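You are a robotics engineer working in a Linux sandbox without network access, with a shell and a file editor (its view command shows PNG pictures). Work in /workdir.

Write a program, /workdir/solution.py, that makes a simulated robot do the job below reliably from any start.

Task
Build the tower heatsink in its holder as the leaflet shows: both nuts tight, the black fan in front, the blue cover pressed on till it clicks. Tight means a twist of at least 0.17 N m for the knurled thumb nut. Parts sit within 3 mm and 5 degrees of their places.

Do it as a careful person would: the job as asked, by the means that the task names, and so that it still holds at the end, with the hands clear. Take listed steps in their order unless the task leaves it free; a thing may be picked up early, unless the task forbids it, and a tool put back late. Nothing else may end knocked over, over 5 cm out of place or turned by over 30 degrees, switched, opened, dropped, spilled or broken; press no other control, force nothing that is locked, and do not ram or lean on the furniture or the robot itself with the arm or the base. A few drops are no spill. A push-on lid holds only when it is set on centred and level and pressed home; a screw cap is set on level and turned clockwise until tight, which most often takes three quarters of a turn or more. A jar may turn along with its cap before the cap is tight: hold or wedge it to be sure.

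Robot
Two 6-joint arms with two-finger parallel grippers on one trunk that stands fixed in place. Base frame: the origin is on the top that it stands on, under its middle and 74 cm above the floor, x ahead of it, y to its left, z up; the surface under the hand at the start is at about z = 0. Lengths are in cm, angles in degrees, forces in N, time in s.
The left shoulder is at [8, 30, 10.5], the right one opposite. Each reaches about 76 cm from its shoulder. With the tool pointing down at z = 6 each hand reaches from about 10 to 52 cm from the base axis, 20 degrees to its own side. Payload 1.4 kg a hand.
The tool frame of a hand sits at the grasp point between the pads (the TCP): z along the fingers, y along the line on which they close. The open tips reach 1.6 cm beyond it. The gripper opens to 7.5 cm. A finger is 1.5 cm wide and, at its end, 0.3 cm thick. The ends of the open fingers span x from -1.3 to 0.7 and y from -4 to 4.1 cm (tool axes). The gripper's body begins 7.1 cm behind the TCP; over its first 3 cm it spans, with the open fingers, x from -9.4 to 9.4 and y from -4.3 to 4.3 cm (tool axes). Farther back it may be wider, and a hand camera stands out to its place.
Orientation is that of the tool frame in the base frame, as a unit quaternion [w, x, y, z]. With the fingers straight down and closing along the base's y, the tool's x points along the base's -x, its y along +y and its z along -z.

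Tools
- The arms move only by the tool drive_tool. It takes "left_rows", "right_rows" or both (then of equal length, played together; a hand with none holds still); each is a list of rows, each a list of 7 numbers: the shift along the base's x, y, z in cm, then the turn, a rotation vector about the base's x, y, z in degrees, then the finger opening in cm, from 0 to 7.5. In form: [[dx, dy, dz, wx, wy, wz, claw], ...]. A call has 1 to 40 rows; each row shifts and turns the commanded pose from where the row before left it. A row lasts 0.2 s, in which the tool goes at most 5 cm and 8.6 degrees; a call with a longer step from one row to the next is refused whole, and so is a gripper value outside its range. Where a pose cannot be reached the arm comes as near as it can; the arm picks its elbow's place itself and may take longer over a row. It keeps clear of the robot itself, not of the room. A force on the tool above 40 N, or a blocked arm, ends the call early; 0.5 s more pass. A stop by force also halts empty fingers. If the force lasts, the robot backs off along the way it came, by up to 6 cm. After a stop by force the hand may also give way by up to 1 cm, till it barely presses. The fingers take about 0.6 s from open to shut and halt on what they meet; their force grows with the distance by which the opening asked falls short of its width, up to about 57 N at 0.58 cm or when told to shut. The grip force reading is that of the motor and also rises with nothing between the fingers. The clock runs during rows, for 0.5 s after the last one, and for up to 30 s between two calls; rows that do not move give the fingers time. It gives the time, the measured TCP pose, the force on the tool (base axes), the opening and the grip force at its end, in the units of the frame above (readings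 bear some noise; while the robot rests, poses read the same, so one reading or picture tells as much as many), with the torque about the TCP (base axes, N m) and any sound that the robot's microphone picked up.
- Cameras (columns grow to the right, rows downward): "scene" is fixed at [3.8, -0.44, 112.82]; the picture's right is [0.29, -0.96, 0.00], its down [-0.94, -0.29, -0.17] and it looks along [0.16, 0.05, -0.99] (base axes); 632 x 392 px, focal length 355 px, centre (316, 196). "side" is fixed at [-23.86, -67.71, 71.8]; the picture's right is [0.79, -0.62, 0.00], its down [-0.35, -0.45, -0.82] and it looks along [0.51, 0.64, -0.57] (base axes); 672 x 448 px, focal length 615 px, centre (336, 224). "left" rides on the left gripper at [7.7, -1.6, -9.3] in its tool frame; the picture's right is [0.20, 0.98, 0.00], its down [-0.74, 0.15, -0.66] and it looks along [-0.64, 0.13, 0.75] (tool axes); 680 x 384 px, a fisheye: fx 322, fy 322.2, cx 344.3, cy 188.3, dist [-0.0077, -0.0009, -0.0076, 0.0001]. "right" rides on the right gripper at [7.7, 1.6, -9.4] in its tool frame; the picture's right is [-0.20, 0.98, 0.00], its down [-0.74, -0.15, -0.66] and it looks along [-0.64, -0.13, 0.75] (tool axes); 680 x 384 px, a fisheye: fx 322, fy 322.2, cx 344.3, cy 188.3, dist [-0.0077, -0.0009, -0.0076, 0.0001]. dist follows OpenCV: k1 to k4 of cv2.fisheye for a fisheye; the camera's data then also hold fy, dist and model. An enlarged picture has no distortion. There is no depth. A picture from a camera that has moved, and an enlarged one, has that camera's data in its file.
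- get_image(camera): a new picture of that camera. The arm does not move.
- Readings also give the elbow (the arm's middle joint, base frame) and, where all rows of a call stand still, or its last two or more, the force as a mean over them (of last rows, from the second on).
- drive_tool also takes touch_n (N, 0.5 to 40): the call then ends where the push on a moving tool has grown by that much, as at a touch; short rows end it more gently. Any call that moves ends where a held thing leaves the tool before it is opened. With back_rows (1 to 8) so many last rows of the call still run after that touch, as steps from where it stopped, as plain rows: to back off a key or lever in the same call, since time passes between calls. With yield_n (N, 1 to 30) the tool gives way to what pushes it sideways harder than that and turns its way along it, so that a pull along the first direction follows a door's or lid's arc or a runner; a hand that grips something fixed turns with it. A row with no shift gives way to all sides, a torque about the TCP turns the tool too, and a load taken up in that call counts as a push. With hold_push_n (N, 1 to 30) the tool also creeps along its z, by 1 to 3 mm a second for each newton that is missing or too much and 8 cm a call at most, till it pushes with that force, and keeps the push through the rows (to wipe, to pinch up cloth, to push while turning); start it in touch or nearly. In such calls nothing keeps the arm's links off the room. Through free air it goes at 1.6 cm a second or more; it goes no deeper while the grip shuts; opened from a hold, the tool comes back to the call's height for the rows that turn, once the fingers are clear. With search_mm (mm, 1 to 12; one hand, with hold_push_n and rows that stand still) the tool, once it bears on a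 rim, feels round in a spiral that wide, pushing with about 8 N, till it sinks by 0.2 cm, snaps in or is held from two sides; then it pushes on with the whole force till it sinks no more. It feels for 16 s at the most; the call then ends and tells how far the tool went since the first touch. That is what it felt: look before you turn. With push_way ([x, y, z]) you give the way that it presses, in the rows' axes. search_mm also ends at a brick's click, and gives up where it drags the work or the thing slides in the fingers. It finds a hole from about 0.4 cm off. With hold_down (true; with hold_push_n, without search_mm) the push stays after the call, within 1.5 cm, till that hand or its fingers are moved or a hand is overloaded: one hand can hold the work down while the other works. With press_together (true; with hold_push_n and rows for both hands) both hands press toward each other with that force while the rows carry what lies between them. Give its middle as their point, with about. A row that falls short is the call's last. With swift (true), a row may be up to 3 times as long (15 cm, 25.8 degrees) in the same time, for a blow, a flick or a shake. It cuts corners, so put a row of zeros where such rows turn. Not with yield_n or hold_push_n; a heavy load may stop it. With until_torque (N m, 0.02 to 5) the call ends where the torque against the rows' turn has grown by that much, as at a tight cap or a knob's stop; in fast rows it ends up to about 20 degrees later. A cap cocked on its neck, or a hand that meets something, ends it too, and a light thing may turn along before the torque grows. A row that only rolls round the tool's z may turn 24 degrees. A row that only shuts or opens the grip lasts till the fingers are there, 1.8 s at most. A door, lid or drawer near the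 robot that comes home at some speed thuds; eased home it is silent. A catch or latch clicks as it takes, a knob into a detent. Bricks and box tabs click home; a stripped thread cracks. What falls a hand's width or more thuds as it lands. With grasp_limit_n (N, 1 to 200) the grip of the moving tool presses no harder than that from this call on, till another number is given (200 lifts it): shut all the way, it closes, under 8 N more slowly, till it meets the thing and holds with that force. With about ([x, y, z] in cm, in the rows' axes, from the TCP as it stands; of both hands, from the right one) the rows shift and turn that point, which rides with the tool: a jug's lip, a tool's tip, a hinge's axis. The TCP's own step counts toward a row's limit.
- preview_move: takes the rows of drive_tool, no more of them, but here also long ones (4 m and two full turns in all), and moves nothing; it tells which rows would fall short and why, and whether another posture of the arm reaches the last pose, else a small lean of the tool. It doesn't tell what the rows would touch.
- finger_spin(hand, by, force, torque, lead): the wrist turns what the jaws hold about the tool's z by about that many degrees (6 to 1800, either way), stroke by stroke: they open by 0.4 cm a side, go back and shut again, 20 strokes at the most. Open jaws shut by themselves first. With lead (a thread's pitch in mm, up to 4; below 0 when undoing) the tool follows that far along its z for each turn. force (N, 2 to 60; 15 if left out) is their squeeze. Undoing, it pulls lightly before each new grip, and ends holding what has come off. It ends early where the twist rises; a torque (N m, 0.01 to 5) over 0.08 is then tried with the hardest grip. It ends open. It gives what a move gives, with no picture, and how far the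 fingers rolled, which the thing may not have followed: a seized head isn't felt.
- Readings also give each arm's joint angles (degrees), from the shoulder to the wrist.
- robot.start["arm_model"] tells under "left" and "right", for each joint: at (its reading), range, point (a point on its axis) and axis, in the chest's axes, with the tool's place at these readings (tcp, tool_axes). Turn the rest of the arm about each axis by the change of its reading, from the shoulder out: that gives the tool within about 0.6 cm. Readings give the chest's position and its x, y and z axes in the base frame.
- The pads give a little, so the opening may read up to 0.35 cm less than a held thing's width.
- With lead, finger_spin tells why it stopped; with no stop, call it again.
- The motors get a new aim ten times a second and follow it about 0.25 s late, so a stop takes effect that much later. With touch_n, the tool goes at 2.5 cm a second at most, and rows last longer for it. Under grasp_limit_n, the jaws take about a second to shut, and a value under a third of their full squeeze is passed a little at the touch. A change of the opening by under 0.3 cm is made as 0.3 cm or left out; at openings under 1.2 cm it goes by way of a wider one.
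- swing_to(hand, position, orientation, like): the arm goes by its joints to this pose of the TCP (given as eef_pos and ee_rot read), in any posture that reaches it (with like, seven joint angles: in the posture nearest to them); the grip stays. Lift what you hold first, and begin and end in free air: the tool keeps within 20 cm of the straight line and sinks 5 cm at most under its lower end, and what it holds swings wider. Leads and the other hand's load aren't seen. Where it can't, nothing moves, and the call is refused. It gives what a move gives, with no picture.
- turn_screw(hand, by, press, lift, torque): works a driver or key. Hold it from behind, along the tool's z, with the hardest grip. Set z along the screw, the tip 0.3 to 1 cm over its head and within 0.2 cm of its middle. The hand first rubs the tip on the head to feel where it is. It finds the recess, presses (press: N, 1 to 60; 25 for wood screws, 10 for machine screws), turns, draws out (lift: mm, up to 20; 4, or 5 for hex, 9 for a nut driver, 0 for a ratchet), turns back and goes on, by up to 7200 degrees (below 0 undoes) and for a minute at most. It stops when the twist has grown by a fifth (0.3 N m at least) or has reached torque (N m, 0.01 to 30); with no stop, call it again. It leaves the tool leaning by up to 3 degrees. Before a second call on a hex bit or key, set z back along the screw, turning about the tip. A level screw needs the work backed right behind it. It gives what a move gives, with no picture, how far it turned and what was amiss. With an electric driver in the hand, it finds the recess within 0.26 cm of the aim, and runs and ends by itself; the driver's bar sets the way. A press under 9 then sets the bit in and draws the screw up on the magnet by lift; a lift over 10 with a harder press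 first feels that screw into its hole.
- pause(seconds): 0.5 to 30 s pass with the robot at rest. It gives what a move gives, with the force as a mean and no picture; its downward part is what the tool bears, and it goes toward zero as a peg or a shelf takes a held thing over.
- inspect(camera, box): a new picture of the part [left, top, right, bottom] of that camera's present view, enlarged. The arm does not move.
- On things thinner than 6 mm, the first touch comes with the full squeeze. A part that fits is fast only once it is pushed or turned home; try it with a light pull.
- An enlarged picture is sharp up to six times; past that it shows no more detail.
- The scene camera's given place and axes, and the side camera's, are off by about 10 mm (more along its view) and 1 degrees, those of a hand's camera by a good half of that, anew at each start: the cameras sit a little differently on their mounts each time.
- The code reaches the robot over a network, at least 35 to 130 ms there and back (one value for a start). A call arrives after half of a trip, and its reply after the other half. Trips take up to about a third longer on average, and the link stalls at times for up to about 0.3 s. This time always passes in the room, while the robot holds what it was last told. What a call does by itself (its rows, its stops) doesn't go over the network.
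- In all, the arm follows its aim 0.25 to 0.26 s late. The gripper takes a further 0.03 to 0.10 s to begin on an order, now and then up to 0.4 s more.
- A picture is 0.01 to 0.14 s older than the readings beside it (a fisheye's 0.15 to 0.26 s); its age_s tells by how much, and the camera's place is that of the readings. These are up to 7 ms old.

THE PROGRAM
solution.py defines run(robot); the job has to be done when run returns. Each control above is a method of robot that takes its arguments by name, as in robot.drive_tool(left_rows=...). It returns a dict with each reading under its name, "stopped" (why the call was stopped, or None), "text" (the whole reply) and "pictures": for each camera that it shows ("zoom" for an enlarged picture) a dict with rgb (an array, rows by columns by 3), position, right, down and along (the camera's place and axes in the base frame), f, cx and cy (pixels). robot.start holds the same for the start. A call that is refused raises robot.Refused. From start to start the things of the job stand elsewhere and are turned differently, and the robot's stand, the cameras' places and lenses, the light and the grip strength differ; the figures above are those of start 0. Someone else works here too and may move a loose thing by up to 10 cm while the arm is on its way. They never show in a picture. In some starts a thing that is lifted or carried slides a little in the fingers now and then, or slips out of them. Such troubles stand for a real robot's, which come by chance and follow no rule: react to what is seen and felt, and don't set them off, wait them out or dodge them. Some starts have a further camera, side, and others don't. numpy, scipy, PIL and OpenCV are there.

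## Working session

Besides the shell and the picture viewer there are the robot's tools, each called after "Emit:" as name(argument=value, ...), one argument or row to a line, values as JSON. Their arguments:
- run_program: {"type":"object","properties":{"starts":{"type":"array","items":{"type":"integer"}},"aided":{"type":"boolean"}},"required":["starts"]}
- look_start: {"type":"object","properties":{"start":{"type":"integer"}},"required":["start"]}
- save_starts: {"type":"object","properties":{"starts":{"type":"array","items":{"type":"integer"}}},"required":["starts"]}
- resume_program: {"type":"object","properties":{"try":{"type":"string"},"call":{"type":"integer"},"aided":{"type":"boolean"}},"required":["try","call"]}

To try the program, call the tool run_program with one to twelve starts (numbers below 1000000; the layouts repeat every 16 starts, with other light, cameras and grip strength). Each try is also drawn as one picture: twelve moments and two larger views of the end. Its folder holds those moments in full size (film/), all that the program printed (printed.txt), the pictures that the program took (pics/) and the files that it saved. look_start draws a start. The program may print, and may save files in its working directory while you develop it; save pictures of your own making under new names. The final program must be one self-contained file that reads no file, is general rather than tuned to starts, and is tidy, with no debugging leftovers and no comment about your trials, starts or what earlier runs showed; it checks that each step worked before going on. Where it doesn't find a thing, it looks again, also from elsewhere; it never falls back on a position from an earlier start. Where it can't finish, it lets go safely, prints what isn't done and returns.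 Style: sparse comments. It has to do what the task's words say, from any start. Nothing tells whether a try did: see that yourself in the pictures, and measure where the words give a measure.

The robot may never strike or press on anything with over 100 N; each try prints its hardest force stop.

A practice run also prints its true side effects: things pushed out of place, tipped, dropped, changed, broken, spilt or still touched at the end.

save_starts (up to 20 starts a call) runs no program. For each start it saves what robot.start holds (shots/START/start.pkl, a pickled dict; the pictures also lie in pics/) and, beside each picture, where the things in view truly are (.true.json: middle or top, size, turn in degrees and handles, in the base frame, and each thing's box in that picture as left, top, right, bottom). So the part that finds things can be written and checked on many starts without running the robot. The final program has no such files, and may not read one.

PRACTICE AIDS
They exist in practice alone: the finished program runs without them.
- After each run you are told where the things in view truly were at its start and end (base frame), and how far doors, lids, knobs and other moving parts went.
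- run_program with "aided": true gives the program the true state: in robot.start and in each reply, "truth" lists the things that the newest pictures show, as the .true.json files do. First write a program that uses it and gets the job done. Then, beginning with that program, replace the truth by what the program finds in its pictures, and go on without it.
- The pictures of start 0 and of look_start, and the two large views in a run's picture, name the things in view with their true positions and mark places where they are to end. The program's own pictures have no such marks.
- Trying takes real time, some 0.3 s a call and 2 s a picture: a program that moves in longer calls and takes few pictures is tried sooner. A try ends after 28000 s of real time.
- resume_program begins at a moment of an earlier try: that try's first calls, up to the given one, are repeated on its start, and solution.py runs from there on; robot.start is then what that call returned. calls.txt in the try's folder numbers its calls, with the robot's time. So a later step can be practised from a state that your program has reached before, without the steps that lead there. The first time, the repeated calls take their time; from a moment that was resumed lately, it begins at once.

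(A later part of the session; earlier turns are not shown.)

```bash
cd /workdir && cat src/d_fit.py src/e_chain.py
```

```text
# ---------------------------------------------------------------- fitting shapes to pictures

ON_TABLE = spread((3, 3, 0, 0, 0, 20))


class Body:
    """A shape or a camera at a pose; doubt is that pose's covariance, or None where it is taken as known."""

    def __init__(self, shape, T, doubt=None):
        self.shape = shape
        self.expect(T, doubt)

    def expect(self, T, doubt=None):
        self.T, self.prior, self.doubt, self.rest = T.copy(), T.copy(), doubt, doubt

    def corners(self):
        return carry(self.T, self.shape.frame)


class View:
    def __init__(self, picture, camera=None):
        self.picture = picture
        self.rgb = picture["rgb"]
        self.size = np.array(self.rgb.shape[1::-1])
        self.told = np.eye(4)
        axes = np.array([picture["right"], picture["down"], picture["along"]]).T
        self.told[:3, :3] = Rotation.from_matrix(axes).as_matrix()
        self.told[:3, 3] = picture["position"]
        self.camera = camera or Body(None, self.told)
        self.f = np.array([picture["f"], picture.get("fy", picture["f"])])
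        self.centre = np.array([picture["cx"], picture["cy"]])
        self.dist = picture["dist"] if picture.get("model") == "fisheye" else None
        self.screens = []
        self.tensors, self.paints = {}, {}

    def lens(self, Q):
        if self.dist is None:
            return Q[..., :2] / np.maximum(Q[..., 2:], 1e-3) * self.f + self.centre
        r = norm(Q[..., :2]) + 1e-9
        angle = np.arctan2(r, Q[..., 2])
        bent = angle * np.polyval([*self.dist[::-1], 1], np.minimum(angle, 1.25) ** 2)
        return Q[..., :2] * (bent / r)[..., None] * self.f + self.centre

    def project(self, P):
        return self.lens(carry(inv(self.camera.T), P))

    def pixels(self, point):
        """Pixels per cm at a point."""
        return self.f[0] / norm(point - self.camera.T[:3, 3])

    def inside(self, u, margin=3):
        ok = ((u > margin) & (u < self.size - margin)).all(-1)
        return ok if self.dist is None else ok & (norm(u - self.centre) < 1.03 * self.f[0])

    def sample(self, image, u):
        grid = np.clip(u - 0.5, -9, 9999).astype(np.float32).reshape(len(u), -1, 2)
        out = cv2.remap(image, grid, None, cv2.INTER_LINEAR, borderMode=cv2.BORDER_CONSTANT)
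        return out.reshape(u.shape[:-1] + image.shape[2:])

    def tensor(self, blur):
        if blur not in self.tensors:
            image = cv2.GaussianBlur(self.rgb.astype(np.float32), (0, 0), blur)
            gx, gy = (cv2.Scharr(image, -1, *order, scale=np.hypot(blur, 0.8) / 13) for order in ((1, 0), (0, 1)))
            self.tensors[blur] = np.dstack([(gx * gx).sum(2), (gx * gy).sum(2), (gy * gy).sum(2)])
        return self.tensors[blur]

    def contrast(self, u, normal, blur):
        """Height of the colour step across the given normals."""
        J = self.sample(self.tensor(blur), u)
        nx, ny = normal[..., 0], normal[..., 1]
        along = J[..., 0] * nx * nx + 2 * J[..., 1] * nx * ny + J[..., 2] * ny * ny
        return np.sqrt(np.maximum(along - 3 * (J[..., 0] + J[..., 2] - along), 0))


class Trace:
    """The lines of a body that one view shows."""

    def __init__(self, view, body, others=()):
        self.view, self.body = view, body
        eye = view.camera.T[:3, 3]
        P, tangent, weight = body.shape.edges(carry(inv(body.T), eye))
        world = carry(body.T, P)
        keep = np.flatnonzero((weight > 0) & view.inside(view.project(world)))
        screens = [(b.shape, b.T, -0.012) for b in {body, *others}]
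        screens += [(shape, view.camera.T @ T, 0.08) for shape, T in view.screens]
        for shape, T, grow in screens:
            if len(keep):
                keep = keep[~shape.hides(carry(inv(T), eye), carry(inv(T), world[keep]), grow)]
        self.index, self.P, self.tangent, self.weight = keep, P[keep], tangent[keep], weight[keep]
        self.place()

    def place(self):
        self.world = carry(self.body.T, self.P)
        self.u = self.view.project(self.world)
        step = self.view.project(carry(self.body.T, self.P + 0.01 * self.tangent)) - self.u
        self.normal = unit(step[:, ::-1] * [1, -1])

    def search(self, reach):
        """Finds the picture's edges within reach pixels of each point."""
        blur = 0.8 if reach < 7 else 1.5 if reach < 16 else 2.5
        offsets = np.linspace(-reach - 1, reach + 1, 2 * min(int(2 * reach) + 2, 24) + 1)
        c = self.view.contrast(self.u[:, None] + offsets[:, None] * self.normal[:, None], self.normal[:, None], blur)
        left, mid, right = c[:, :-2], c[:, 1:-1], c[:, 2:]
        peak = (mid > left) & (mid >= right) & (mid > 6)
        shift = 0.5 * (left - right) / np.minimum(left - 2 * mid + right, -1e-6)
        self.found = offsets[1:-1] + np.clip(shift, -1, 1) * (offsets[1] - offsets[0])
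        self.strength = peak * mid ** 2 / (mid ** 2 + 20 ** 2)
        self.step = peak * mid
        self.u0, self.normal0 = self.u, self.normal

    def match(self, width):
        """Each point's signed distance from its best edge, and how much it counts."""
        miss = self.found - ((self.u - self.u0) * self.normal0).sum(1)[:, None]
        near = 1 / (1 + (miss / width) ** 2) ** 2
        best = np.arange(len(miss)), (near * self.strength * np.sqrt(self.step)).argmax(1)
        return miss[best], (near * self.strength)[best]

    def slopes(self):
        """Pixels across each line per cm that its point moves."""
        moved = self.view.project(self.world[:, None] + 0.01 * np.eye(3)) - self.u[:, None]
        return (moved * self.normal0[:, None]).sum(2) / 0.01


def fit(views, bodies, reach=0.4, others=()):
    """Moves doubtful bodies and cameras till the lines lie on the pictures' edges; rest is the doubt that is left."""
    movers = [b for b in dict.fromkeys([*bodies, *(v.camera for v in views)]) if b.doubt is not None]
    slots, n = {b: slice(6 * k, 6 * k + 6) for k, b in enumerate(movers)}, 6 * len(movers)
    stiff = np.zeros((n, n))
    for b in movers:
        stiff[slots[b], slots[b]] = np.linalg.inv(b.doubt)
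    for shrink in (1, 0.6, 0.35, 0.2, 0.1, 0):
        traces = [Trace(v, b, [*bodies, *others]) for v in views for b in bodies if v.camera in slots or b in slots]
        traces = [t for t in traces if len(t.P) >= 8]
        for t in traces:
            t.reach = max(reach * shrink * t.view.pixels(t.world.mean(0)), 2.5)
            t.search(t.reach)
        for share in (0.8, 0.6, 0.45, 0.4):
            H, g = stiff.copy(), stiff @ np.concatenate([gap(b.prior, b.T) for b in movers])
            for t in traces:
                miss, weight = t.match(t.reach * share)
                slopes, J = t.slopes(), np.zeros((len(miss), n))
                for b, sign in ((t.body, 1), (t.view.camera, -1)):
                    if b in slots:
                        J[:, slots[b]] = sign * np.c_[slopes, np.radians(np.cross(t.world - b.T[:3, 3], slopes))]
                weight = weight * t.weight / t.reach ** 2
                H += (J.T * weight) @ J
                g += J.T @ (weight * miss)
            step = np.linalg.solve(H, g)
            for b in movers:
                b.T = nudge(b.T, step[slots[b]])
            for t in traces:
                t.place()
    rest = np.linalg.inv(H)
    for b in movers:
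        b.rest = rest[slots[b], slots[b]]


def agreement(views, body, others=()):
    """The share of a body's visible lines that lie on edges."""
    traces = [t for t in (Trace(v, body, others) for v in views) if len(t.P) >= 8]
    for t in traces:
        t.search(3)
    return sum(t.weight @ t.match(1.5)[1] for t in traces) / (sum(t.weight.sum() for t in traces) + 5)


def fit_widely(views, body, mover, others=(), reach=0.3):
    """Like fit, for one body or camera that may lie too far off its prior; returns the agreement."""
    tries = np.random.default_rng(0).multivariate_normal(np.zeros(6), mover.doubt, 2000)
    poses, scores = nudge(mover.prior, tries), 0.0
    mover.T = mover.prior.copy()
    for t in (Trace(v, body, others) for v in views):
        if len(t.P) >= 8:
            some = slice(None, None, len(t.P) // 100 + 1)
            moved = carry(poses, t.P[some]) if mover is body else carry(mover.T @ inv(poses), t.world[some])
            blur = int(np.clip(0.1 * t.view.pixels(t.world.mean(0)), 2, 5))
            c = t.view.contrast(t.view.project(moved), t.normal[some], blur)
            scores = scores + (c ** 2 / (c ** 2 + 20 ** 2)) @ t.weight[some]
    results = []
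    for T in [mover.prior, *poses[np.argsort(-np.atleast_1d(scores))[:4]]]:
        mover.T = T.copy()
        fit(views, [body], reach, others)
        off = gap(mover.T, mover.prior)
        share = agreement(views, body, others)
        results.append((share - 0.002 * off @ np.linalg.solve(mover.doubt, off), share, mover.T, mover.rest))
    _, share, mover.T, mover.rest = max(results, key=lambda r: r[0])
    return share
# ---------------------------------------------------------------- kinematics

JOINTS = [0, 1, 3, 4, 5, 6]


def spin(axis, angles):
    K = np.cross(np.eye(3), axis)
    a = np.radians(angles)[:, None, None]
    return np.eye(3) + np.sin(a) * K + (1 - np.cos(a)) * K @ K


class Chain:
    """An arm's geometry; every method takes rows of six joint angles or a stack of poses."""

    def __init__(self, start, side):
        model, chest = start["arm_model"][side], np.array(start["chest position"])
        self.at, self.range, points, axes = (np.array(model[k])[JOINTS] for k in ("at", "range", "point", "axis"))
        self.points, self.axes = points + chest, unit(axes)
        self.tool = pose(model["tcp"] + chest, turn_of(np.array(model["tool_axes"]).T))

    def forward(self, q):
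        """The tool's poses, and each joint's point and axis."""
        q = np.atleast_2d(q)
        R, t = np.tile(np.eye(3), (len(q), 1, 1)), np.zeros((len(q), 3))
        points, axes = [], []
        for point, axis, angles in zip(self.points, self.axes, (q - self.at).T):
            points.append(R @ point + t)
            axes.append(R @ axis)
            R = R @ spin(axis, angles)
            t = points[-1] - R @ point
        T = np.tile(np.eye(4), (len(q), 1, 1))
        T[:, :3, :3], T[:, :3, 3] = R, t
        return T @ self.tool, np.stack(points, 1), np.stack(axes, 1)

    def guess(self, T):
        wrist = T @ inv(self.tool) @ np.r_[self.points[5], 1]
        start, out = self.points[5] - self.points[0], wrist[:, :3] - self.points[0]
        swing = np.degrees(np.arctan2(out[:, 1], out[:, 0]) - np.arctan2(start[1], start[0]))
        q = np.tile([0, 35, 75, 60, 90, 0.0], (len(T), 1))
        q[:, 0] = self.at[0] + swing * self.axes[0, 2]
        now, _, axes = self.forward(q)
        a, b = now[:, :3, 1], T[:, :3, 1]
        q[:, 5] = np.degrees(np.arctan2((np.cross(a, b) * axes[:, 5]).sum(1), (a * b).sum(1)))
        return q

    def solve(self, T, seed):
        """Joint angles for the poses, and whether they reach them."""
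        q = np.broadcast_to(seed, (len(T), 6)).copy()
        busy = np.arange(len(T))
        for _ in range(25):
            now, points, axes = self.forward(q[busy])
            miss = gap(T[busy], now) * np.repeat([1, np.radians(20)], 3)
            J = np.concatenate([np.cross(axes, now[:, None, :3, 3] - points), 20 * axes], 2)
            step = np.degrees(np.linalg.solve(J @ J.swapaxes(1, 2) + 0.2 * np.eye(6), J @ miss[..., None])[..., 0])
            q[busy] += step * np.minimum(1, 20 / (abs(step).max(1, keepdims=True) + 1e-9))
            busy = busy[norm(miss) > 0.01]
            if not len(busy):
                break
        return q, ~np.isin(np.arange(len(T)), busy)

    def room(self, q):
        return np.minimum(q - self.range[:, 0], self.range[:, 1] - q).min(-1)
```

```bash
cd /workdir && cat src/f_arm.py src/g_find.py
```

```text
# ---------------------------------------------------------------- an arm

class Trouble(Exception):
    """A step can't go on as planned."""


# How far an arm may be off its readings: joint zeros, sag, foot, tool, and a part that holds only nearby.
ERRORS = np.r_[2, 1.5, 1.5, 3, 3, 3, 0.7, 0.7, 0.7, 2.5, 2.5, 0.15, 0.5, 0.7, 1.5,
               0.1, 0.1, 0.1, 0.15, 0.15, 0.15, 0.06, 0.06, 0.06, 0.15, 0.15, 0.15]
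NEARBY = slice(21, 27)
MOUNT = (0.45, 0.45, 0.9, 0.4, 0.4, 0.4)
JITTER = spread((0.03, 0.03, 0.03, 0.1, 0.1, 0.1))
OPEN, ROOM = 7.5, 3.0


class Arm:
    """Moves a hand in the room's frame, and learns from its camera how the readings differ from the truth."""

    def __init__(self, robot, side, obstacles):
        self.robot, self.side, self.obstacles = robot, side, obstacles
        self.chain = Chain(robot.start, side)
        self.errors, self.doubt = np.zeros(len(ERRORS)), np.diag(ERRORS ** 2)
        self.claw, self.held, self.grip, self.grasp, self.other = OPEN, None, None, None, None
        self.take_in(robot.start)
        self.learnt_at = self.aim = self.q
        self.mount = self.told_mount = inv(self.read) @ View(robot.start["pictures"][side]).told

    def take_in(self, reply):
        w, *v = reply[self.side + "_ee_rot"]
        self.read = pose(reply[self.side + "_eef_pos"], Rotation.from_quat([*v, w]).as_rotvec(degrees=True))
        self.q = self.chain.solve(self.read[None], np.array(reply[self.side + "_joint angles"])[JOINTS])[0][0]
        self.opening = reply[self.side + "_opening"]
        self.torque = np.array(reply[self.side + "_ft_torque"])
        self.force = np.array(reply.get(self.side + "_mean force", reply[self.side + "_wrist_force"]))

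    # -------- the model

    def model(self, q):
        """True tool poses for motor angles, their slopes against the errors, and the joints' places."""
        T, points, axes = self.chain.forward(q + self.errors[:6])
        n, tcp, R = len(T), T[:, None, :3, 3], T[:, :3, :3]
        joints = np.concatenate([np.radians(np.cross(axes, tcp - points)), axes], 2).swapaxes(1, 2)
        weight = (np.cross(carry(T, [(-3, 0, -9)]) - points, -Z) * axes).sum(2) / [1, 30, 30, 15, 1, 1]
        foot, tool = np.tile(np.eye(6), (n, 1, 1)), np.zeros((n, 6, 6))
        foot[:, :3, 3:] = np.radians(np.cross(np.eye(3), tcp - points[:, :1])).swapaxes(1, 2)
        tool[:, :3, :3] = tool[:, 3:, 3:] = R
        slopes = np.concatenate([joints, (joints * weight[:, None])[:, :, 1:4], foot, tool,
                                 np.broadcast_to(np.eye(6), (n, 6, 6))], 2)
        return nudge(T, slopes[:, :, 6:] @ self.errors[6:]), slopes, points + self.errors[9:12]

    @property
    def T(self):
        return self.model(self.q)[0][0]

    def solve(self, T, seed=None):
        """Motor angles for true poses, and the degrees they keep from their limits (below 0: out of reach)."""
        T = np.reshape(T, (-1, 4, 4))
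        q = self.chain.guess(T) if seed is None else np.broadcast_to(seed, (len(T), 6))
        for _ in range(3):
            rest = self.model(q)[1][:, :, 6:] @ self.errors[6:]
            q, reached = self.chain.solve(nudge(T, -rest), q + self.errors[:6])
            q = q - self.errors[:6]
        return q, np.where(reached, self.chain.room(q), -99)

    # -------- the camera

    def fit_mount(self):
        """Finds where the camera truly sits, from the fingers at two openings."""
        camera, shots = Body(None, self.mount, spread(MOUNT, self.mount)), []
        for opening in (OPEN, 2.5):
            self.jaws(opening)
            view = View(self.robot.get_image(camera=self.side)["pictures"][self.side], camera)
            shots.append(([view], Body(make_fingers(round(self.opening, 2)), np.eye(4))))
        self.jaws(OPEN)
        share = fit_widely(*shots[0], camera, reach=0.5)
        camera.expect(camera.T, camera.rest + spread((0.05, 0.05, 0.05, 0.1, 0.1, 0.1)))
        fit(*shots[1][:1], [shots[1][1]], 0.15)
        if min(share, agreement(*shots[1])) < 0.55:
            return False
        self.mount = camera.T
        return True

    def camera(self):
        fade = np.exp(-norm(self.q - self.learnt_at) / 40)
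        self.learnt_at = self.q
        self.errors[NEARBY] *= fade
        self.doubt[NEARBY] *= fade
        self.doubt[:, NEARBY] *= fade
        self.doubt[NEARBY, NEARBY] += np.diag(ERRORS[NEARBY] ** 2) * (1 - fade ** 2)
        (T,), (slopes,), _ = self.model(self.q)
        A = lever(T[:3, :3] @ self.mount[:3, 3])
        self.slopes = A @ slopes
        return Body(None, T @ self.mount, self.slopes @ self.doubt @ self.slopes.T + A @ JITTER @ A.T)

    def learn(self, camera):
        gain = self.doubt @ self.slopes.T @ np.linalg.inv(camera.doubt)
        self.errors += gain @ gap(camera.T, camera.prior)
        self.doubt -= gain @ (camera.doubt - camera.rest) @ gain.T

    def look(self):
        view = View(self.robot.get_image(camera=self.side)["pictures"][self.side])
        self.q = self.chain.solve((view.told @ inv(self.told_mount))[None], self.q)[0][0]
        view.camera, view.screens = self.camera(), [(make_fingers(round(self.opening, 1)), inv(self.mount))]
        return [view]

    def zoom(self, views, points):
        """Adds an enlarged view of the points."""
        wide = views[0]
        u = np.clip(wide.project(points), 0, wide.size)
        half = np.clip(np.ptp(u, axis=0).max() / 2 + 12, 70, wide.size[1] / 2)
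        middle = np.clip((u.min(0) + u.max(0)) / 2, half, wide.size - half)
        box = [int(v) for v in (*(middle - half), *(middle + half))]
        views.append(View(self.robot.inspect(camera=self.side, box=box)["pictures"]["zoom"], wide.camera))
        views[-1].screens = wide.screens

    # -------- keeping clear

    def balls(self, q, opening=None):
        T, _, points = self.model(q)
        balls = hand_balls(round(self.opening if opening is None else opening, 1), round(self.mount[1, 3], 1))
        if self.held:
            balls = np.vstack([balls, carry(self.grip, self.held.shape.skin) @ np.eye(3, 4)])
        links = [points[:, k] + share * (points[:, k + 1] - points[:, k])
                 for k, shares in ((3, (1,)), (2, (1, 0.75, 0.5, 0.25)), (1, (1, 0.75, 0.5))) for share in shares]
        radii = np.r_[balls[:, 3], 4.5, 4.5, 5, 6, 6, 5, 5, 5]
        return np.concatenate([carry(T, balls[:, :3]), np.stack(links, 1)], 1), radii

    def clearance(self, q, opening=None, spare=(), other=True):
        """For each posture, the distance of the arm and its load from all else, up to 3 cm."""
        P, radii = self.balls(q, opening)
        gaps = [norm(P[:, :-8] - P[:, k, None]) - radii[:-8] - radii[k] for k in (-3, -2, -1)]
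        P, radii = P[:, :-2], radii[:-2]
        for body in self.obstacles():
            if body is not self.held and body not in spare:
                distance = body.shape.distance(carry(inv(body.T), P).reshape(-1, 3), np.tile(radii + 3, len(P)))
                gaps.append(distance.reshape(len(P), -1) - radii)
        if other:
            (centres,), sizes = self.other.balls(self.other.q)
            keep = (sizes > 0) | (np.arange(len(sizes)) % 6 == 0)
            gaps += [norm(P - centre) - radii - size - 1 for centre, size in zip(centres[keep], sizes[keep])
                     if norm(P[:, 0] - centre).min() < 25 or size > 4]
        return np.minimum(np.min([g.min(1) for g in gaps], 0), 3)

    def between(self, a, b, pace):
        """Postures from a to b, at most pace cm and twice as many degrees apart."""
        steps = np.diff(self.chain.forward(np.linspace(a, b, 9))[0], axis=0)
        length = max(norm(steps[:, :3, 3]).max(), np.degrees(norm(steps[:, :3, :3]).max()) / 2)
        return np.linspace(a, b, int(8 * length / pace) + 2)[1:]

    def route(self, goal):
        ends = np.array([self.q, goal])
        places, slack = self.model(ends)[0], np.minimum(self.clearance(ends), 2.5)

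        def clear(q):
            away = [gap(self.model(q)[0], T) for T in places]
            need = np.min([s - 0.3 - 0.2 * s + 0.25 * (norm(d[:, :3]) + norm(d[:, 3:]) / 6)
                           for s, d in zip(slack, away)], 0)
            return self.clearance(q) > np.minimum(need, 2.5)

        if clear(self.between(*ends, 2)).all():
            return [goal]
        chance = np.random.default_rng(0)
        lifts = [(0, -a, -b, -c, 0, 0) for a, b, c in ((5, 3, 0), (10, 8, 0), (15, 15, 10), (25, 10, 10), (30, -15, 15))]
        shifts = [(0, 0, 2), (0, 0, 5), (0, 0, 9), (0, 0, 14), *lattice((-3, 3), (-3, 3), (0.5, 3), 3)]
        nodes = [self.solve([pose(shift) @ T for shift in shifts], q)[0] for T, q in zip(places, ends)]
        nodes += [q + lifts for q in np.linspace(*ends, 3)]
        for count in (60, 300):
            nodes.append(ends[0] + chance.choice([0, 0.5, 1], (count, 1)) * (goal - ends[0]) + lifts[1]
                         + chance.normal(size=(count, 6)) * chance.uniform(4, 28, (count, 1)))
            q = np.vstack(nodes)
            q = q[(self.chain.room(q) > ROOM) & (q[:, 2] < 150)]
            q = np.vstack([ends, q[clear(q)]]) if len(q) else ends
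            cost, checked = norm((q[:, None] - q) * [1.5, 1.5, 1, 0.6, 0.5, 0.4]) + 5, set()
            for _ in range(250):
                length, before = dijkstra(cost, indices=1, return_predecessors=True)
                if np.isinf(length[0]):
                    break
                path = [0]
                while path[-1] != 1:
                    path.append(before[path[-1]])
                for edge in zip(path, path[1:]):
                    if edge not in checked and not clear(self.between(*q[list(edge)], 2)).all():
                        cost[edge] = cost[edge[::-1]] = 0
                        break
                    checked.add(edge)
                else:
                    return q[path[1:]]
        raise Trouble(f"the {self.side} arm finds no free way")

    # -------- moving

    def drive(self, steps, claws=None, **options):
        """Plays steps of the commanded pose; tells why they were stopped, if they were."""
        rows = np.c_[steps, np.broadcast_to(self.claw if claws is None else claws, len(steps))].tolist()
        for k in range(0, len(rows), 40):
            self.reply = self.robot.drive_tool(**{self.side + "_rows": rows[k:k + 40]}, **options)
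            self.claw = rows[k:k + 40][-1][6]
            self.take_in(self.reply)
            if self.reply["stopped"]:
                return self.reply["stopped"]
        return None

    def follow(self, q, claws=None, **options):
        T = self.chain.forward(np.vstack([self.aim, q, q[-1], q[-1]]))[0]
        claws = None if claws is None else np.r_[claws, claws[-1], claws[-1]]
        stopped = self.drive(gap(T[1:], T[:-1]).round(6), claws, **options)
        self.aim = self.q if stopped else q[-1]
        return stopped

    def swing(self, goal):
        stops = np.vstack([self.aim, *self.route(goal)])
        pace = 2.5 if self.held else 3.8
        if self.follow(np.vstack([self.between(a, b, pace) for a, b in zip(stops, stops[1:])])):
            raise Trouble(f"the {self.side} arm met something on its way")

    def go(self, T, within=0.15):
        (q,), (room,) = self.solve(T)
        if room < 0.5:
            raise Trouble(f"the {self.side} arm can't reach its goal")
        self.swing(q)
        self.settle(T, within)

    def line(self, T, pace=1.0, **options):
        now = self.model(self.aim)[0][0]
        way = gap(T, now)
        count = int(max(norm(way[:3]), norm(way[3:]) / 3) / pace) + 1
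        q, room = self.solve(nudge(now, np.linspace(0, way, count + 1)[1:]), self.q)
        if room.min() < -5:
            raise Trouble(f"the {self.side} arm can't reach its goal")
        return self.follow(q, **options)

    def settle(self, T, within=0.1, tries=5):
        """The arm comes to rest a little off its aim, by chance, so small misses are mended only in part."""
        if norm(gap(T, self.model(self.aim)[0][0])) > 0.03:
            self.line(T)
        for _ in range(tries):
            miss = gap(T, self.T) * [1, 1, 0.6, 0.12, 0.12, 0.12]
            size = max(norm(miss[:3]), norm(miss[3:]))
            if size < within:
                return
            self.aim = self.aim + np.clip(2.5 * size, 0.4, 0.9) * (self.q - self.aim)
            self.line(T)

    def jaws(self, opening, **options):
        self.drive(np.zeros((2, 6)), opening, **options)

# ---------------------------------------------------------------- finding things

# Colours as (log red/green, log blue/green).
HUES = dict(grey=(-0.03, 0), yellow=(0, -0.5), brown=(0.24, -0.35), copper=(0.5, -0.45), blue=(-0.5, 0.6))


class Kind:
    """How a thing looks: its shape, its colour, points that show this colour, and the turn after which it repeats."""

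    def __init__(self, shape, colour, patch, period, count=1, least=0.5):
        self.shape, self.colour, self.period, self.count, self.least = SHAPES[shape], colour, period, count, least
        self.patch = patch = patch.reshape(-1, 3)
        self.yaws = np.arange(0, period, 8) if period > 0 else np.arange(period, 1 - period, 3)
        low, high = self.shape.low - [0.5, 0.5, 0], self.shape.high + [0.5, 0.5, 0]
        ring = lattice((low[0], high[0]), (low[1], high[1]), (0, patch[:, 2].max()), 7)
        ring = ring[((ring == low) | (ring == high))[:, :2].any(1)]
        self.ring = ring[self.shape.distance(ring, 9) < 1.5]


FAN_BODY = lattice((-1.5, 0.4), (-3.5, 3.5), (0.5, 7.5), 4)
KINDS = {
    "holder": Kind("holder", "yellow", lattice((-5.5, 7), (-6.5, 6.5), PLATE, 7), -12),
    "leaflet": Kind("leaflet", "white", lattice(0, (-20, 20), (1, 18), 8) @ [X, Y, (0.5, 0, 1)], -6, least=0.35),
    "carton": Kind("carton", "gold", lattice((-16, 16), (-8, 8), 9, 7), -3, 2, least=0.15),
    "rack": Kind("rack", "black", lattice((-5.6, 5.6), (-4.7, 4.7), RACK_PLATE, 7), -12, least=0.42),
    "cover": Kind("cover", "blue", lattice((-2, 2), (-3.2, 3.2), 1.4), 180),
    "base": Kind("base", "copper", lattice((-2.3, 2.3), (-1.4, 1.4), 1.0), 180),
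    "nut": Kind("nut", "gold", lattice((-0.6, 0.6), (-0.6, 0.6), NUT_H, 4), 1, 2),
    "pack": Kind("pack", "grey", lattice((-2.2, 2.2), (-3.6, 3.6), PACK_H, 6), 180, 4),
    "bar": Kind("bar", "grey", lattice((-4.8, 4.8), (-1, 1), 0.9, 6), 180),
    "black fan": Kind("fan", "black", FAN_BODY, 360, least=0.42),
    "white fan": Kind("fan", "white", FAN_BODY, 360),
    "pipe": Kind("pipe", "copper", lattice(0, 0, (4.5, 11), 12)[:, None] + [LEG_Y * Y, -LEG_Y * Y], -3, 0),
}


def chroma(rgb):
    logs = np.log(cv2.GaussianBlur(rgb.astype(np.float32), (0, 0), 1) + 10)
    return logs[..., ::2] - logs[..., 1:2]


def table_hue(view):
    values = view.sample(chroma(view.rgb), view.project(lattice((10, 45), (-35, 35), 0, 60)))
    counts, a, b = np.histogram2d(*values.T, 30, [(-2, 1), (-2, 1)])
    i, j = np.unravel_index(counts.argmax(), counts.shape)
    return np.median(values[norm(values - (a[i], b[j])) < 0.25], 0)


def paint(view, colour, table):
    """For each pixel, whether it has the colour."""
    if not view.paints:
        nearest = norm(chroma(view.rgb)[:, :, None] - np.float32([table, *HUES.values()])).argmin(2)
        maps = {name: nearest == k for k, name in enumerate(("table", *HUES))}
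        green = view.rgb[..., 1]
        level = np.median(green[maps["table"]]) if maps["table"].mean() > 0.03 else 130
        maps["black"] = (maps["grey"] | (green < 0.22 * level)) & (green < 0.55 * level)
        maps["white"] = maps["grey"] & (green > 0.6 * level)
        maps["copper"] |= maps["brown"]
        maps["gold"] = maps["yellow"] | maps["copper"]
        view.paints = {name: (m & view.rgb.any(2)).astype(np.float32) for name, m in maps.items()}
    return view.paints[colour]


def from_above(views, low, high, grain=0.11):
    """Joins views from one camera into one that looks straight down on a part of the table."""
    eye = views[0].camera.T[:3, 3]
    x, y = np.meshgrid(*(np.arange(b - grain / 2, a, -grain) for a, b in zip(low, high)), indexing="ij")
    rgb, best = np.zeros(x.shape + (3,), np.float32), np.zeros(x.shape)
    for view in views:
        u = view.project(np.dstack([x, y, 0 * x]))
        inside, colours = view.inside(u, 1), view.sample(view.rgb, u).astype(np.float32)
        shared = inside & (best > 0)
        if shared.sum() > 500:
            colours *= np.median((rgb[shared] + 1) / (colours[shared] + 1), 0)
        merit = inside * (np.minimum(u, view.size - u).min(-1) + 1) * view.f[0] ** 4
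        rgb[merit > best] = colours[merit > best]
        best = np.maximum(best, merit)
    cy, cx = (np.array(high) - eye[:2]) / grain
    return View(dict(rgb=np.clip(rgb, 0, 255).astype(np.uint8), position=eye, right=-Y, down=-X, along=-Z,
                     f=eye[2] / grain, cx=cx, cy=cy))


def showing(view, P, others):
    """Which of these points the view shows."""
    eye, seen = view.camera.T[:3, 3], view.inside(view.project(P))
    for shape, T in [(b.shape, b.T) for b in others] + [(s, view.camera.T @ T) for s, T in view.screens]:
        seen &= ~shape.hides(carry(inv(T), eye), carry(inv(T), P))
    return seen


def likeness(view, kind, T, shifts, table, blur=1, others=()):
    """How well colour and edges match a thing at pose T, for each shift."""
    body, colours = Body(kind.shape, T), paint(view, kind.colour, table)
    trace = Trace(view, body, others)
    patch, ring = carry(T, kind.patch), carry(T, kind.ring)
    eye = carry(inv(T), view.camera.T[:3, 3])
    ring = ring[showing(view, ring, others) & ~kind.shape.hides(eye, eye + 1.5 * (kind.ring - eye), 0.15)]
    patch = patch[showing(view, patch, others)]
    if min(len(trace.P), len(patch), len(ring)) < 6:
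        return np.zeros(len(shifts)), np.zeros(len(shifts))
    inner, outer = (view.sample(colours, view.project(P + shifts[:, None])).mean(1) for P in (patch, ring))
    some = slice(None, None, len(trace.P) // 120 + 1)
    c = view.contrast(view.project(trace.world[some] + shifts[:, None]), trace.normal[some], blur)
    return inner - outer, (c ** 2 / (c ** 2 + 20 ** 2)) @ trace.weight[some] / trace.weight[some].sum()


def disc(radius, step):
    span = np.arange(-(radius // step), radius // step + 1) * step
    return np.array([(a, b, 0) for a in span for b in span if a * a + b * b <= radius ** 2])


def hunt(view, kind, T, radius, table, yaws=None, others=()):
    """Bodies that stand within radius of T and match the picture, with their scores; the best first."""
    pixels = view.pixels(T[:3, 3])
    step = max(2.5 / pixels, radius / 11)
    shifts, blur = disc(radius, step), int(np.clip(0.5 * step * pixels, 1, 6))
    yaws = kind.yaws if yaws is None else np.array(yaws)
    scores = np.array([sum(likeness(view, kind, T @ flat(0, 0, 0, yaw), shifts, table, blur, others)) for yaw in yaws])
    found, best = [], scores.max()
    while len(found) < 4 and scores.max() > max(0.5, best - 0.25):
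        k, i = np.unravel_index(scores.argmax(), scores.shape)
        scores[np.ix_(abs(wrap(yaws - yaws[k], max(kind.period, 180))) < 20, norm(shifts - shifts[i]) < 1 + step)] = 0
        found.append(Body(kind.shape, pose(shifts[i]) @ T @ flat(0, 0, 0, yaws[k]), ON_TABLE))
    doubt, view.camera.doubt = view.camera.doubt, None
    for body in found:
        fit([view], [body], 1.5 * step + 0.15, others)
        colour = likeness(view, kind, body.T, np.zeros((1, 3)), table, 1, others)[0][0]
        body.score = np.sqrt(max(colour, 0) * agreement([view], body, others))
    view.camera.doubt = doubt
    return sorted(found, key=lambda b: -b.score)


def search(view, kind, low, high, table, known=(), count=1):
    """The best matches of a kind between two corners of the table, apart from the things already known."""
    middle, size = kind.patch.mean(0), np.sort(np.ptp(kind.patch, axis=0))[1:]
    x, y = np.meshgrid(*(np.arange(a, b, 0.3) for a, b in zip(low, high)), indexing="ij")
    P = np.dstack([x, y, 0 * x + middle[2]])
    colours = view.sample(paint(view, kind.colour, table), view.project(P))
    eye = view.camera.T[:3, 3]
    for body in known:
        rays = eye + 1.3 * (P[colours > 0] - eye)
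        colours[colours > 0] *= ~body.shape.hides(carry(inv(body.T), eye), carry(inv(body.T), rays), 0.3)
    core, rim = (cv2.GaussianBlur(colours, (0, 0), k * np.sqrt(size.prod())) for k in (0.85, 2.5))
    heat, found = core - rim, []
    for _ in range(count + 9):
        at = np.unravel_index(heat.argmax(), heat.shape)
        if heat[at] < 0.1 or sum(b.score > kind.least + 0.15 for b in found) >= count:
            break
        heat[np.hypot(x - x[at], y - y[at]) < 0.35 * size.max() + 1.2] = 0
        T = flat(x[at] - middle[0] * (kind.period < 0), y[at])
        found += hunt(view, kind, T, 0.35 * size.max() + 1.2, table, others=known)[:1]
        found.sort(key=lambda b: -b.score)
        found = [b for k, b in enumerate(found) if not any(overlap(b, c) for c in [*found[:k], *known])]
    return [b for b in found[:count] if b.score > kind.least]


def overlap(a, b):
    return any((p.shape.distance(carry(inv(p.T) @ q.T, 0.8 * q.shape.skin + [0, 0, 0.05]), 1) < 0).any()
               for p, q in ((a, b), (b, a)))
```

```bash
cd /workdir && cat src/h_bench.py src/i_hands.py
```

```text
# ---------------------------------------------------------------- the bench and what stands on it

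PARKED = np.array([-90, -10, 100, 76, 90, 0.0])
BENCH = (3, -70), (74, 58)
FIXTURES = ("holder", "leaflet", "carton", "rack")
SEEN_FROM_AFAR = spread((0.6, 0.6, 0, 0, 0, 2))


def make_robot_stand():
    s = Shape(2.0)
    s.rod((0, 0, 0), (0, 0, 3.3), 5.3)
    s.rod((0, 0, 3), (0, 0, 8), 3.8)
    s.rod((0, 0, 5), (-16, 0, 58), 2.6)
    for side in SIDES:
        s.box((2.3, 9.5), (side * 20, side * 40), (0, 1.2))
        s.rod((6, side * 30, 0), (6, side * 30, 14), 5.5)
    return s.done()


class Bench:
    """Knows where things are, and finds them again."""

    def __init__(self, robot):
        self.robot = robot
        self.top = Body(make_block((-60, 90), (-90, 90), (-9, -0.5)), np.eye(4))
        self.things, self.built, self.walls = [], [], [self.top]
        self.stand = Body(make_robot_stand(), np.eye(4))
        self.arms = self.left, self.right = [Arm(robot, side, self.obstacles) for side in ("left", "right")]
        self.left.other, self.right.other = self.right, self.left
        self.scene_fix, self.table = np.eye(4), None

    def obstacles(self):
        return [*self.things, *self.built, *self.walls, self.stand]

    def named(self, name):
        return [b for b in self.things if b.name == name]

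    def add(self, name, body, doubt=SEEN_FROM_AFAR):
        body.name = name
        body.expect(body.T, doubt)
        self.things.append(body)
        return body

    def park(self, arm):
        if norm(arm.q - PARKED) > 10:
            arm.swing(PARKED)

    def overview(self, low=BENCH[0], high=BENCH[1]):
        wide = View(self.robot.get_image(camera="scene")["pictures"]["scene"])
        views = [wide]
        spans = [np.linspace(a, b, 2 * int((b - a) / 45 + 1) + 1)[1::2] for a, b in zip(low, high)]
        for x, y in itertools.product(*spans):
            middle = carry(inv(self.scene_fix), (x, y, 0))
            half = np.minimum(wide.pixels(middle) * 26 * wide.size / wide.size[1], wide.size / 2)
            u = np.clip(wide.project(middle), half, wide.size - half)
            box = [int(v) for v in (*(u - half), *(u + half))]
            views.append(View(self.robot.inspect(camera="scene", box=box)["pictures"]["zoom"]))
        view = from_above(views, np.subtract(low, 6), np.add(high, 6))
        view.camera.expect(self.scene_fix @ view.told)
        return view

    def survey(self):
        for arm in self.arms:
            arm.line(tool_at(arm.T[:3, 3] + [-1, 0, 8], yaw_of(arm.T @ tool_at((0, 0, 0))), 22), 2)
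            folded = np.r_[arm.q[0], PARKED[1:]]
            if arm.follow(np.vstack([arm.between(arm.aim, folded, 3.8), arm.between(folded, PARKED, 3.8)])):
                raise Trouble(f"the {arm.side} arm can't get out of the view")
        view = self.overview()
        self.table = table_hue(view)
        for name, kind in KINDS.items():
            for body in search(view, kind, *BENCH, self.table, self.things, kind.count) if kind.count else ():
                self.add(name, body, ON_TABLE)
        if not (self.named("holder") and self.named("rack")):
            raise Trouble("the holder or the rack isn't in sight")
        view.camera.expect(view.told, spread((0.3, 0.3, 2, 0.7, 0.7, 0.1)))
        fit([view], self.things, 0.5)
        self.scene_fix = view.camera.T @ inv(view.told)
        for body in self.things:
            body.expect(body.T, SEEN_FROM_AFAR)
        (self.holder,) = self.named("holder")
        self.holder.expect(self.holder.T)
        self.things.remove(self.holder)
        self.built.append(self.holder)
        back = flat(self.holder.T[0, 3], 0)
        self.walls += [Body(make_block(x, (-90, 90), z), back) for x, z in (((34.5, 60), (0, 90)), ((19, 60), (39, 90)))]
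        for rack in self.named("rack"):
            for x in (-RACK_PITCH, 0, RACK_PITCH):
                self.add("pipe", Body(SHAPES["pipe"], rack.T @ pose((x, 0, RACK_PLATE))))

    def viewpoints(self, arm, target, distance, yaws, pitches, lowest=15):
        """Tool poses from which the arm's camera looks at a point, with their postures and how free these are."""
        bearing = np.degrees(np.arctan2(*(target - arm.chain.points[0])[1::-1]))
        T = np.array([tool_at(target, bearing + yaw, pitch) for yaw in yaws for pitch in pitches])
        T = T @ pose(-arm.mount[:3, 3] - distance * arm.mount[:3, 2])
        T[:, 2, 3] = np.maximum(T[:, 2, 3], lowest)
        q, room = arm.solve(T)
        free = np.minimum(arm.clearance(q), room / 2)
        return T[free > 2.5], q[free > 2.5]

    def calibrate(self, arm):
        """Teaches an arm its errors from views of the holder."""
        mounted, good, target = arm.fit_mount(), 0, carry(self.holder.T, (0, 0, 1))
        for distance, yaw, pitches in ((32, 0, (15, 25, 5)), (28, 55, (10, 20, 0, 30)), (28, -55, (10, 20, 0, 30)),
                                       (25, 10, (-15, -5, 5)), (32, -25, (35, 25, 15)), (24, 30, (15, 5, 25))):
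            T, q = self.viewpoints(arm, target, distance, [yaw], pitches)
            if not len(q):
                continue
            arm.swing(q[0])
            mounted = mounted or arm.fit_mount()
            good += mounted and self.fix(arm, arm.look()) > 0.4
        if good < 3:
            raise Trouble(f"the {arm.side} camera doesn't make out the holder")

    def fix(self, arm, views):
        """Places a hand's camera by the holder and what is built in it; returns the agreement."""
        camera = views[0].camera
        A = lever(self.holder.T[:3, 3] - camera.T[:3, 3])[:3]
        blur = np.sqrt(np.trace(A @ camera.doubt @ A.T))
        if blur > 0.45:
            found = hunt(views[0], KINDS["holder"], self.holder.T, 2 * blur + 1, self.table)
            if not found:
                return 0.0
            camera.T = self.holder.T @ inv(found[0].T) @ camera.T
            fit(views, self.built, 1.0, self.things)
        fit(views, self.built, 0.3, self.things)
        share = agreement(views, self.holder, self.built + self.things)
        if share > 0.3:
            arm.learn(camera)
            self.stand.T = pose([*self.right.errors[9:11], 0])
        return share

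    def around(self, body, reach=22):
        return [b for b in self.things + self.built if b is not body and norm(b.T[:3, 3] - body.T[:3, 3]) < reach]

    def study(self, arm, body):
        """Measures a loose thing from where the hand stands; tells whether it is there."""
        views, kind, others = arm.look(), KINDS[body.name], self.around(body)
        for radius, yaws in ((1.6, (-8, 0, 8)[kind.period == 1:]), (11, None))[:1 + bool(kind.count)]:
            found = hunt(views[0], kind, body.T, radius, self.table, yaws, others)
            found = [b for b in found if b.score > 0.5 and not any(overlap(b, c) for c in others if kind.count)]
            note('study', body.name, radius, *[x for b in found for x in (b.score, gap(b.T, body.T))])
            if found:
                break
        else:
            snap('lost', views, [body], others)
            return False
        T = found[0].T
        if kind.period == 1:
            T[:3, :3] = body.T[:3, :3]
        if norm(gap(T, body.T) * [1, 1, 1, 0, 0, 0.2]) > 2:
            body.expect(T, ON_TABLE)
        body.T = T
        fit(views, [body], 0.3, others)
        arm.learn(views[0].camera)
        body.expect(arm.T @ arm.mount @ inv(views[0].camera.T) @ body.T, body.doubt)
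        snap('study', views, [body], others)
        body.expect(flat(*body.T[:2, 3], body.prior[2, 3], yaw_of(body.T)), SEEN_FROM_AFAR)
        return True

# ---------------------------------------------------------------- taking and setting down

IN_HAND = (0.3, 0.15, 0.3, 2, 4, 2)
LEANING = spread((0.03, 0.03, 0.02, 0.5, 0.8, 0.3))


class Grasp:
    """Where the finger tips go in a part's frame, how wide the part is there, and how the fingers come to it."""

    def __init__(self, tips, yaw, pitch, width, opening, come, merit=0.0):
        T = tool_at((0, 0, 0), yaw, pitch)
        corners = carry(T, [(FINGER[0, k], 0, TIP) for k in (1, 2)])
        self.T = pose(tips - np.r_[corners[:, :2].mean(0), corners[:, 2].min()]) @ T
        self.before = pose(come) @ self.T
        self.width, self.opening, self.merit = width, opening, merit


def leaning(tips, yaw, pitches, width, opening, come):
    """Grasps that differ in pitch, the better ones first."""
    return [Grasp(tips, yaw, pitch, width, opening, come, -0.04 * k) for k, pitch in enumerate(pitches)]


ANY_PITCH = (20, 10, 30, 0, 40, -10, -20)
CARRYING = {
    "base": leaning((0, 0, 0.2), 0, ANY_PITCH, 3.58, 5.4, 2.5 * Z),
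    "bar": leaning((0, 0, 0.2), 0, ANY_PITCH, 2.8, 4.6, 2.6 * Z),
    "nut": leaning((0, 0, 0.2), 0, ANY_PITCH, 2 * NUT_R, 3.8, 2.2 * Z),
    "pack": leaning((0, 0, 0.3), 90, ANY_PITCH, 5.2, 7, 2.7 * Z),
    "cover": leaning((0, 0, 0.2), 90, ANY_PITCH, 4.8, 6.6, 2.3 * Z),
    "black fan": leaning((-0.6, 0, 5.8), 90, ANY_PITCH, 2.51, 4.4, 3.5 * Z),
    "white fan": leaning((-0.6, 0, 5.8), 90, ANY_PITCH, 2.51, 4.4, 3.5 * Z),
}


def turns_of(body):
    period = KINDS[body.name].period
    return [flat(0, 0, 0, yaw) for yaw in np.arange(0, 360, 20 if period == 1 else period if period > 0 else 360)]


class Hands(Bench):
    def freedom(self, arm, body, places, grasps):
        """For each place of a body and each grasp: above 0 where the arm can come to it and lift it."""
        T, before = (np.reshape([[place @ getattr(g, key) for g in grasps] for place in places], (-1, 4, 4))
                     for key in ("T", "before"))
        q, room = arm.solve(T)
        free = np.minimum(room - ROOM, 12) / 12
        for poses in (T, before, raised(T, 5)):
            ok = free > 0
            if ok.any():
                q[ok], room = arm.solve(poses[ok], q[ok])
                clear = arm.clearance(q[ok], max(g.opening for g in grasps), [body, self.top], other=False)
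                free[ok] = np.min([free[ok], (room - ROOM) / 12, clear - 0.25], 0)
        free = free.reshape(len(places), -1)
        return np.where(free > 0, np.maximum(free + [g.merit for g in grasps], 0.01), 0)

    def options(self, arm, body, grasps):
        """Ways to take a body where it stands, as (freedom, arm, grasp, pose of the body); the best first."""
        places = [body.T @ turn for turn in turns_of(body)]
        free = self.freedom(arm, body, places, grasps)
        return sorted(((free[i, k], arm, grasps[k], places[i]) for i, k in np.argwhere(free)), key=lambda o: -o[0])

    def spots(self, body):
        """Free places on the table, the handier ones first."""
        P = lattice((14, 44), (-36, 24), 0.3, 21)
        size = norm(body.shape.frame[:, :2]).max()
        room = np.min([b.shape.distance(carry(inv(b.T), P), 12) for b in self.obstacles()
                       if b not in (body, self.top)], 0) - size
        order = np.argsort(norm(P - (24, -2, 0)) - 4 * np.minimum(room, 4))
        return P[order][room[order] > 1.2] * [1, 1, 0]

    def relay(self, body, arm, grasps):
        """Moves a body to where the arm can take it with one of the grasps."""
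        ways = [o for a in self.arms for o in self.options(a, body, CARRYING[body.name])[:3]]
        spots = self.spots(body)
        for _, carrier, grasp, place in sorted(ways, key=lambda o: -o[0]):
            best = 0, None
            for some in np.array_split(spots[:96], 12):
                places = np.array([flat(*p, yaw) for p in some for yaw in range(0, 360, 30)])
                free = self.freedom(carrier, body, places, [grasp])[:, 0]
                places, free = places[free > 0], free[free > 0]
                if len(places):
                    turns = turns_of(body)[::3 if body.name == "nut" else 1]
                    then = np.max([self.freedom(arm, body, places @ turn, grasps).max(1) for turn in turns], 0)
                    merit = np.minimum(then, free + 0.2)
                    best = max(best, (merit.max(), places[merit.argmax()]), key=lambda b: b[0])
                if best[0] > 0.6:
                    break
            if best[0] > 0:
                note('relay', body.name, carrier.side, best[0], best[1][:2, 3], yaw_of(best[1]))
                if self.pick(carrier, body, grasp, place):
                    self.set_down(carrier, best[1])
                return
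        raise Trouble(f"no hand can take the {body.name}")

    def set_down(self, arm, T):
        arm.go(raised(T, 2.5) @ inv(arm.grip), 0.3)
        self.lower(arm, T, beyond=1.0)
        body = self.let_go(arm)
        self.add(body.name, body).expect(flat(*body.T[:2, 3], 0, yaw_of(body.T)), SEEN_FROM_AFAR)
        self.study(arm, body)

    def fetch(self, body, arm, grasps):
        for _ in range(6):
            ways = self.options(arm, body, grasps)
            if not ways:
                self.relay(body, arm, grasps)
            elif self.pick(arm, body, *ways[0][2:]):
                return
        raise Trouble(f"the {body.name} can't be taken")

    def back_off(self, arm, T):
        """A pose behind T from which the camera has a wider view of what the hand would hold at T."""
        back = -(T @ arm.mount)[:3, 2]
        poses = np.array([pose(a * back + b * Z) @ T for a, b in ((7, 3), (5, 4), (3, 5), (2, 3), (0, 3), (0, 0))])
        q, room = arm.solve(poses)
        return poses[np.minimum(np.minimum(arm.clearance(q), room - ROOM), 2).argmax()]

    def pick(self, arm, body, grasp, place):
        """Tells whether the body hangs in the fingers."""
        body.expect(place, body.doubt)
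        self.park(arm.other)
        arm.jaws(grasp.opening)
        for step in range(4):
            place = body.T
            arm.go(place @ grasp.before if step else self.back_off(arm, place @ grasp.before), 0.2 if step else 1)
            if not self.study(arm, body) or self.freedom(arm, body, [body.T], [grasp]).max() == 0:
                return False
            if step and norm(gap(body.T, place)[:3]) < 0.5:
                break
        T = body.T @ grasp.T
        arm.settle(body.T @ grasp.before, 0.15)
        arm.line(T, 0.5, touch_n=12)
        arm.settle(T, 0.2, 2)
        note('grasp miss', gap(T, arm.T))
        arm.jaws(0)
        note('width', arm.opening, grasp.width)
        if not -0.6 < arm.opening - grasp.width < 0.25:
            arm.jaws(grasp.opening)
            arm.line(body.T @ grasp.before)
            return False
        arm.held, arm.grip, arm.grasp = body, inv(arm.T) @ body.T, grasp
        arm.grip[1, 3] = inv(grasp.T)[1, 3]
        self.things.remove(body)
        arm.line(raised(T, 5), 0.8)
        return self.check_grip(arm, arm.look())

    def check_grip(self, arm, views):
        """Measures how the held body sits in the fingers."""
        body, camera = arm.held, views[0].camera
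        tool = camera.T @ inv(arm.mount)
        doubt, camera.doubt = camera.doubt, None
        body.expect(tool @ arm.grip, spread(IN_HAND, tool))
        share = fit_widely(views, body, body, self.around(body))
        camera.doubt = doubt
        note('grip', body.name, share, gap(inv(tool) @ body.T, arm.grip), np.sqrt(np.diag(body.rest)))
        snap('grip', views, [body], self.around(body))
        if share < 0.3:
            return False
        arm.grip = inv(tool) @ body.T
        for view in views:
            view.screens = [*view.screens[:1], (body.shape, inv(camera.T) @ body.T)]
        return True

    def align(self, arm, T, focus, within=0.1):
        """Brings the held body to a pose over the holder, by sight."""
        for _ in range(3):
            arm.settle(T @ inv(arm.grip), within)
            views = arm.look()
            arm.zoom(views, focus)
            self.check_grip(arm, views)
            share = self.fix(arm, views)
            snap('align', views, [*self.built])
            miss = gap(T, views[0].camera.T @ inv(arm.mount) @ arm.grip)
            note('align', share, miss, 'model', gap(T, arm.T @ arm.grip), truly(self, arm.held))
            if max(norm(miss[:2]), norm(miss[3:]) / 8) < 1.5 * within:
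                break
        arm.settle(T @ inv(arm.grip), within)

    def lower(self, arm, T, force=8, beyond=0.4):
        """Lowers the held body till it bears on something; tells how far above the pose T it is then."""
        stopped = arm.line(raised(T, -beyond) @ inv(arm.grip), 0.3, touch_n=force)
        miss = gap(arm.T @ arm.grip, T)
        note('lower', bool(stopped), miss)
        return miss[2]

    def let_go(self, arm):
        body, grasp = arm.held, arm.grasp
        body.expect(arm.T @ arm.grip)
        arm.jaws(grasp.opening)
        arm.held = None
        arm.line(body.T @ grasp.before @ inv(grasp.T) @ inv(body.T) @ arm.T, 0.8)
        return body

    def seated(self, arm, body, T):
        """Looks how far a part that was let go in the holder is from its place."""
        arm.go(self.back_off(arm, arm.T), 1)
        views = arm.look()
        arm.zoom(views, body.corners())
        self.built.append(body)
        body.expect(T, spread((0.2, 0.2, 0.3, 2, 2, 2)))
        fit(views, self.built, 0.3, self.things)
        share, miss = agreement(views, body, self.built), gap(body.T, T)
        note('seated', body.name, share, miss, truly(self, body))
        snap('seated', views, self.built)
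        body.expect(T, LEANING if body.name == "pipe" else None)
```

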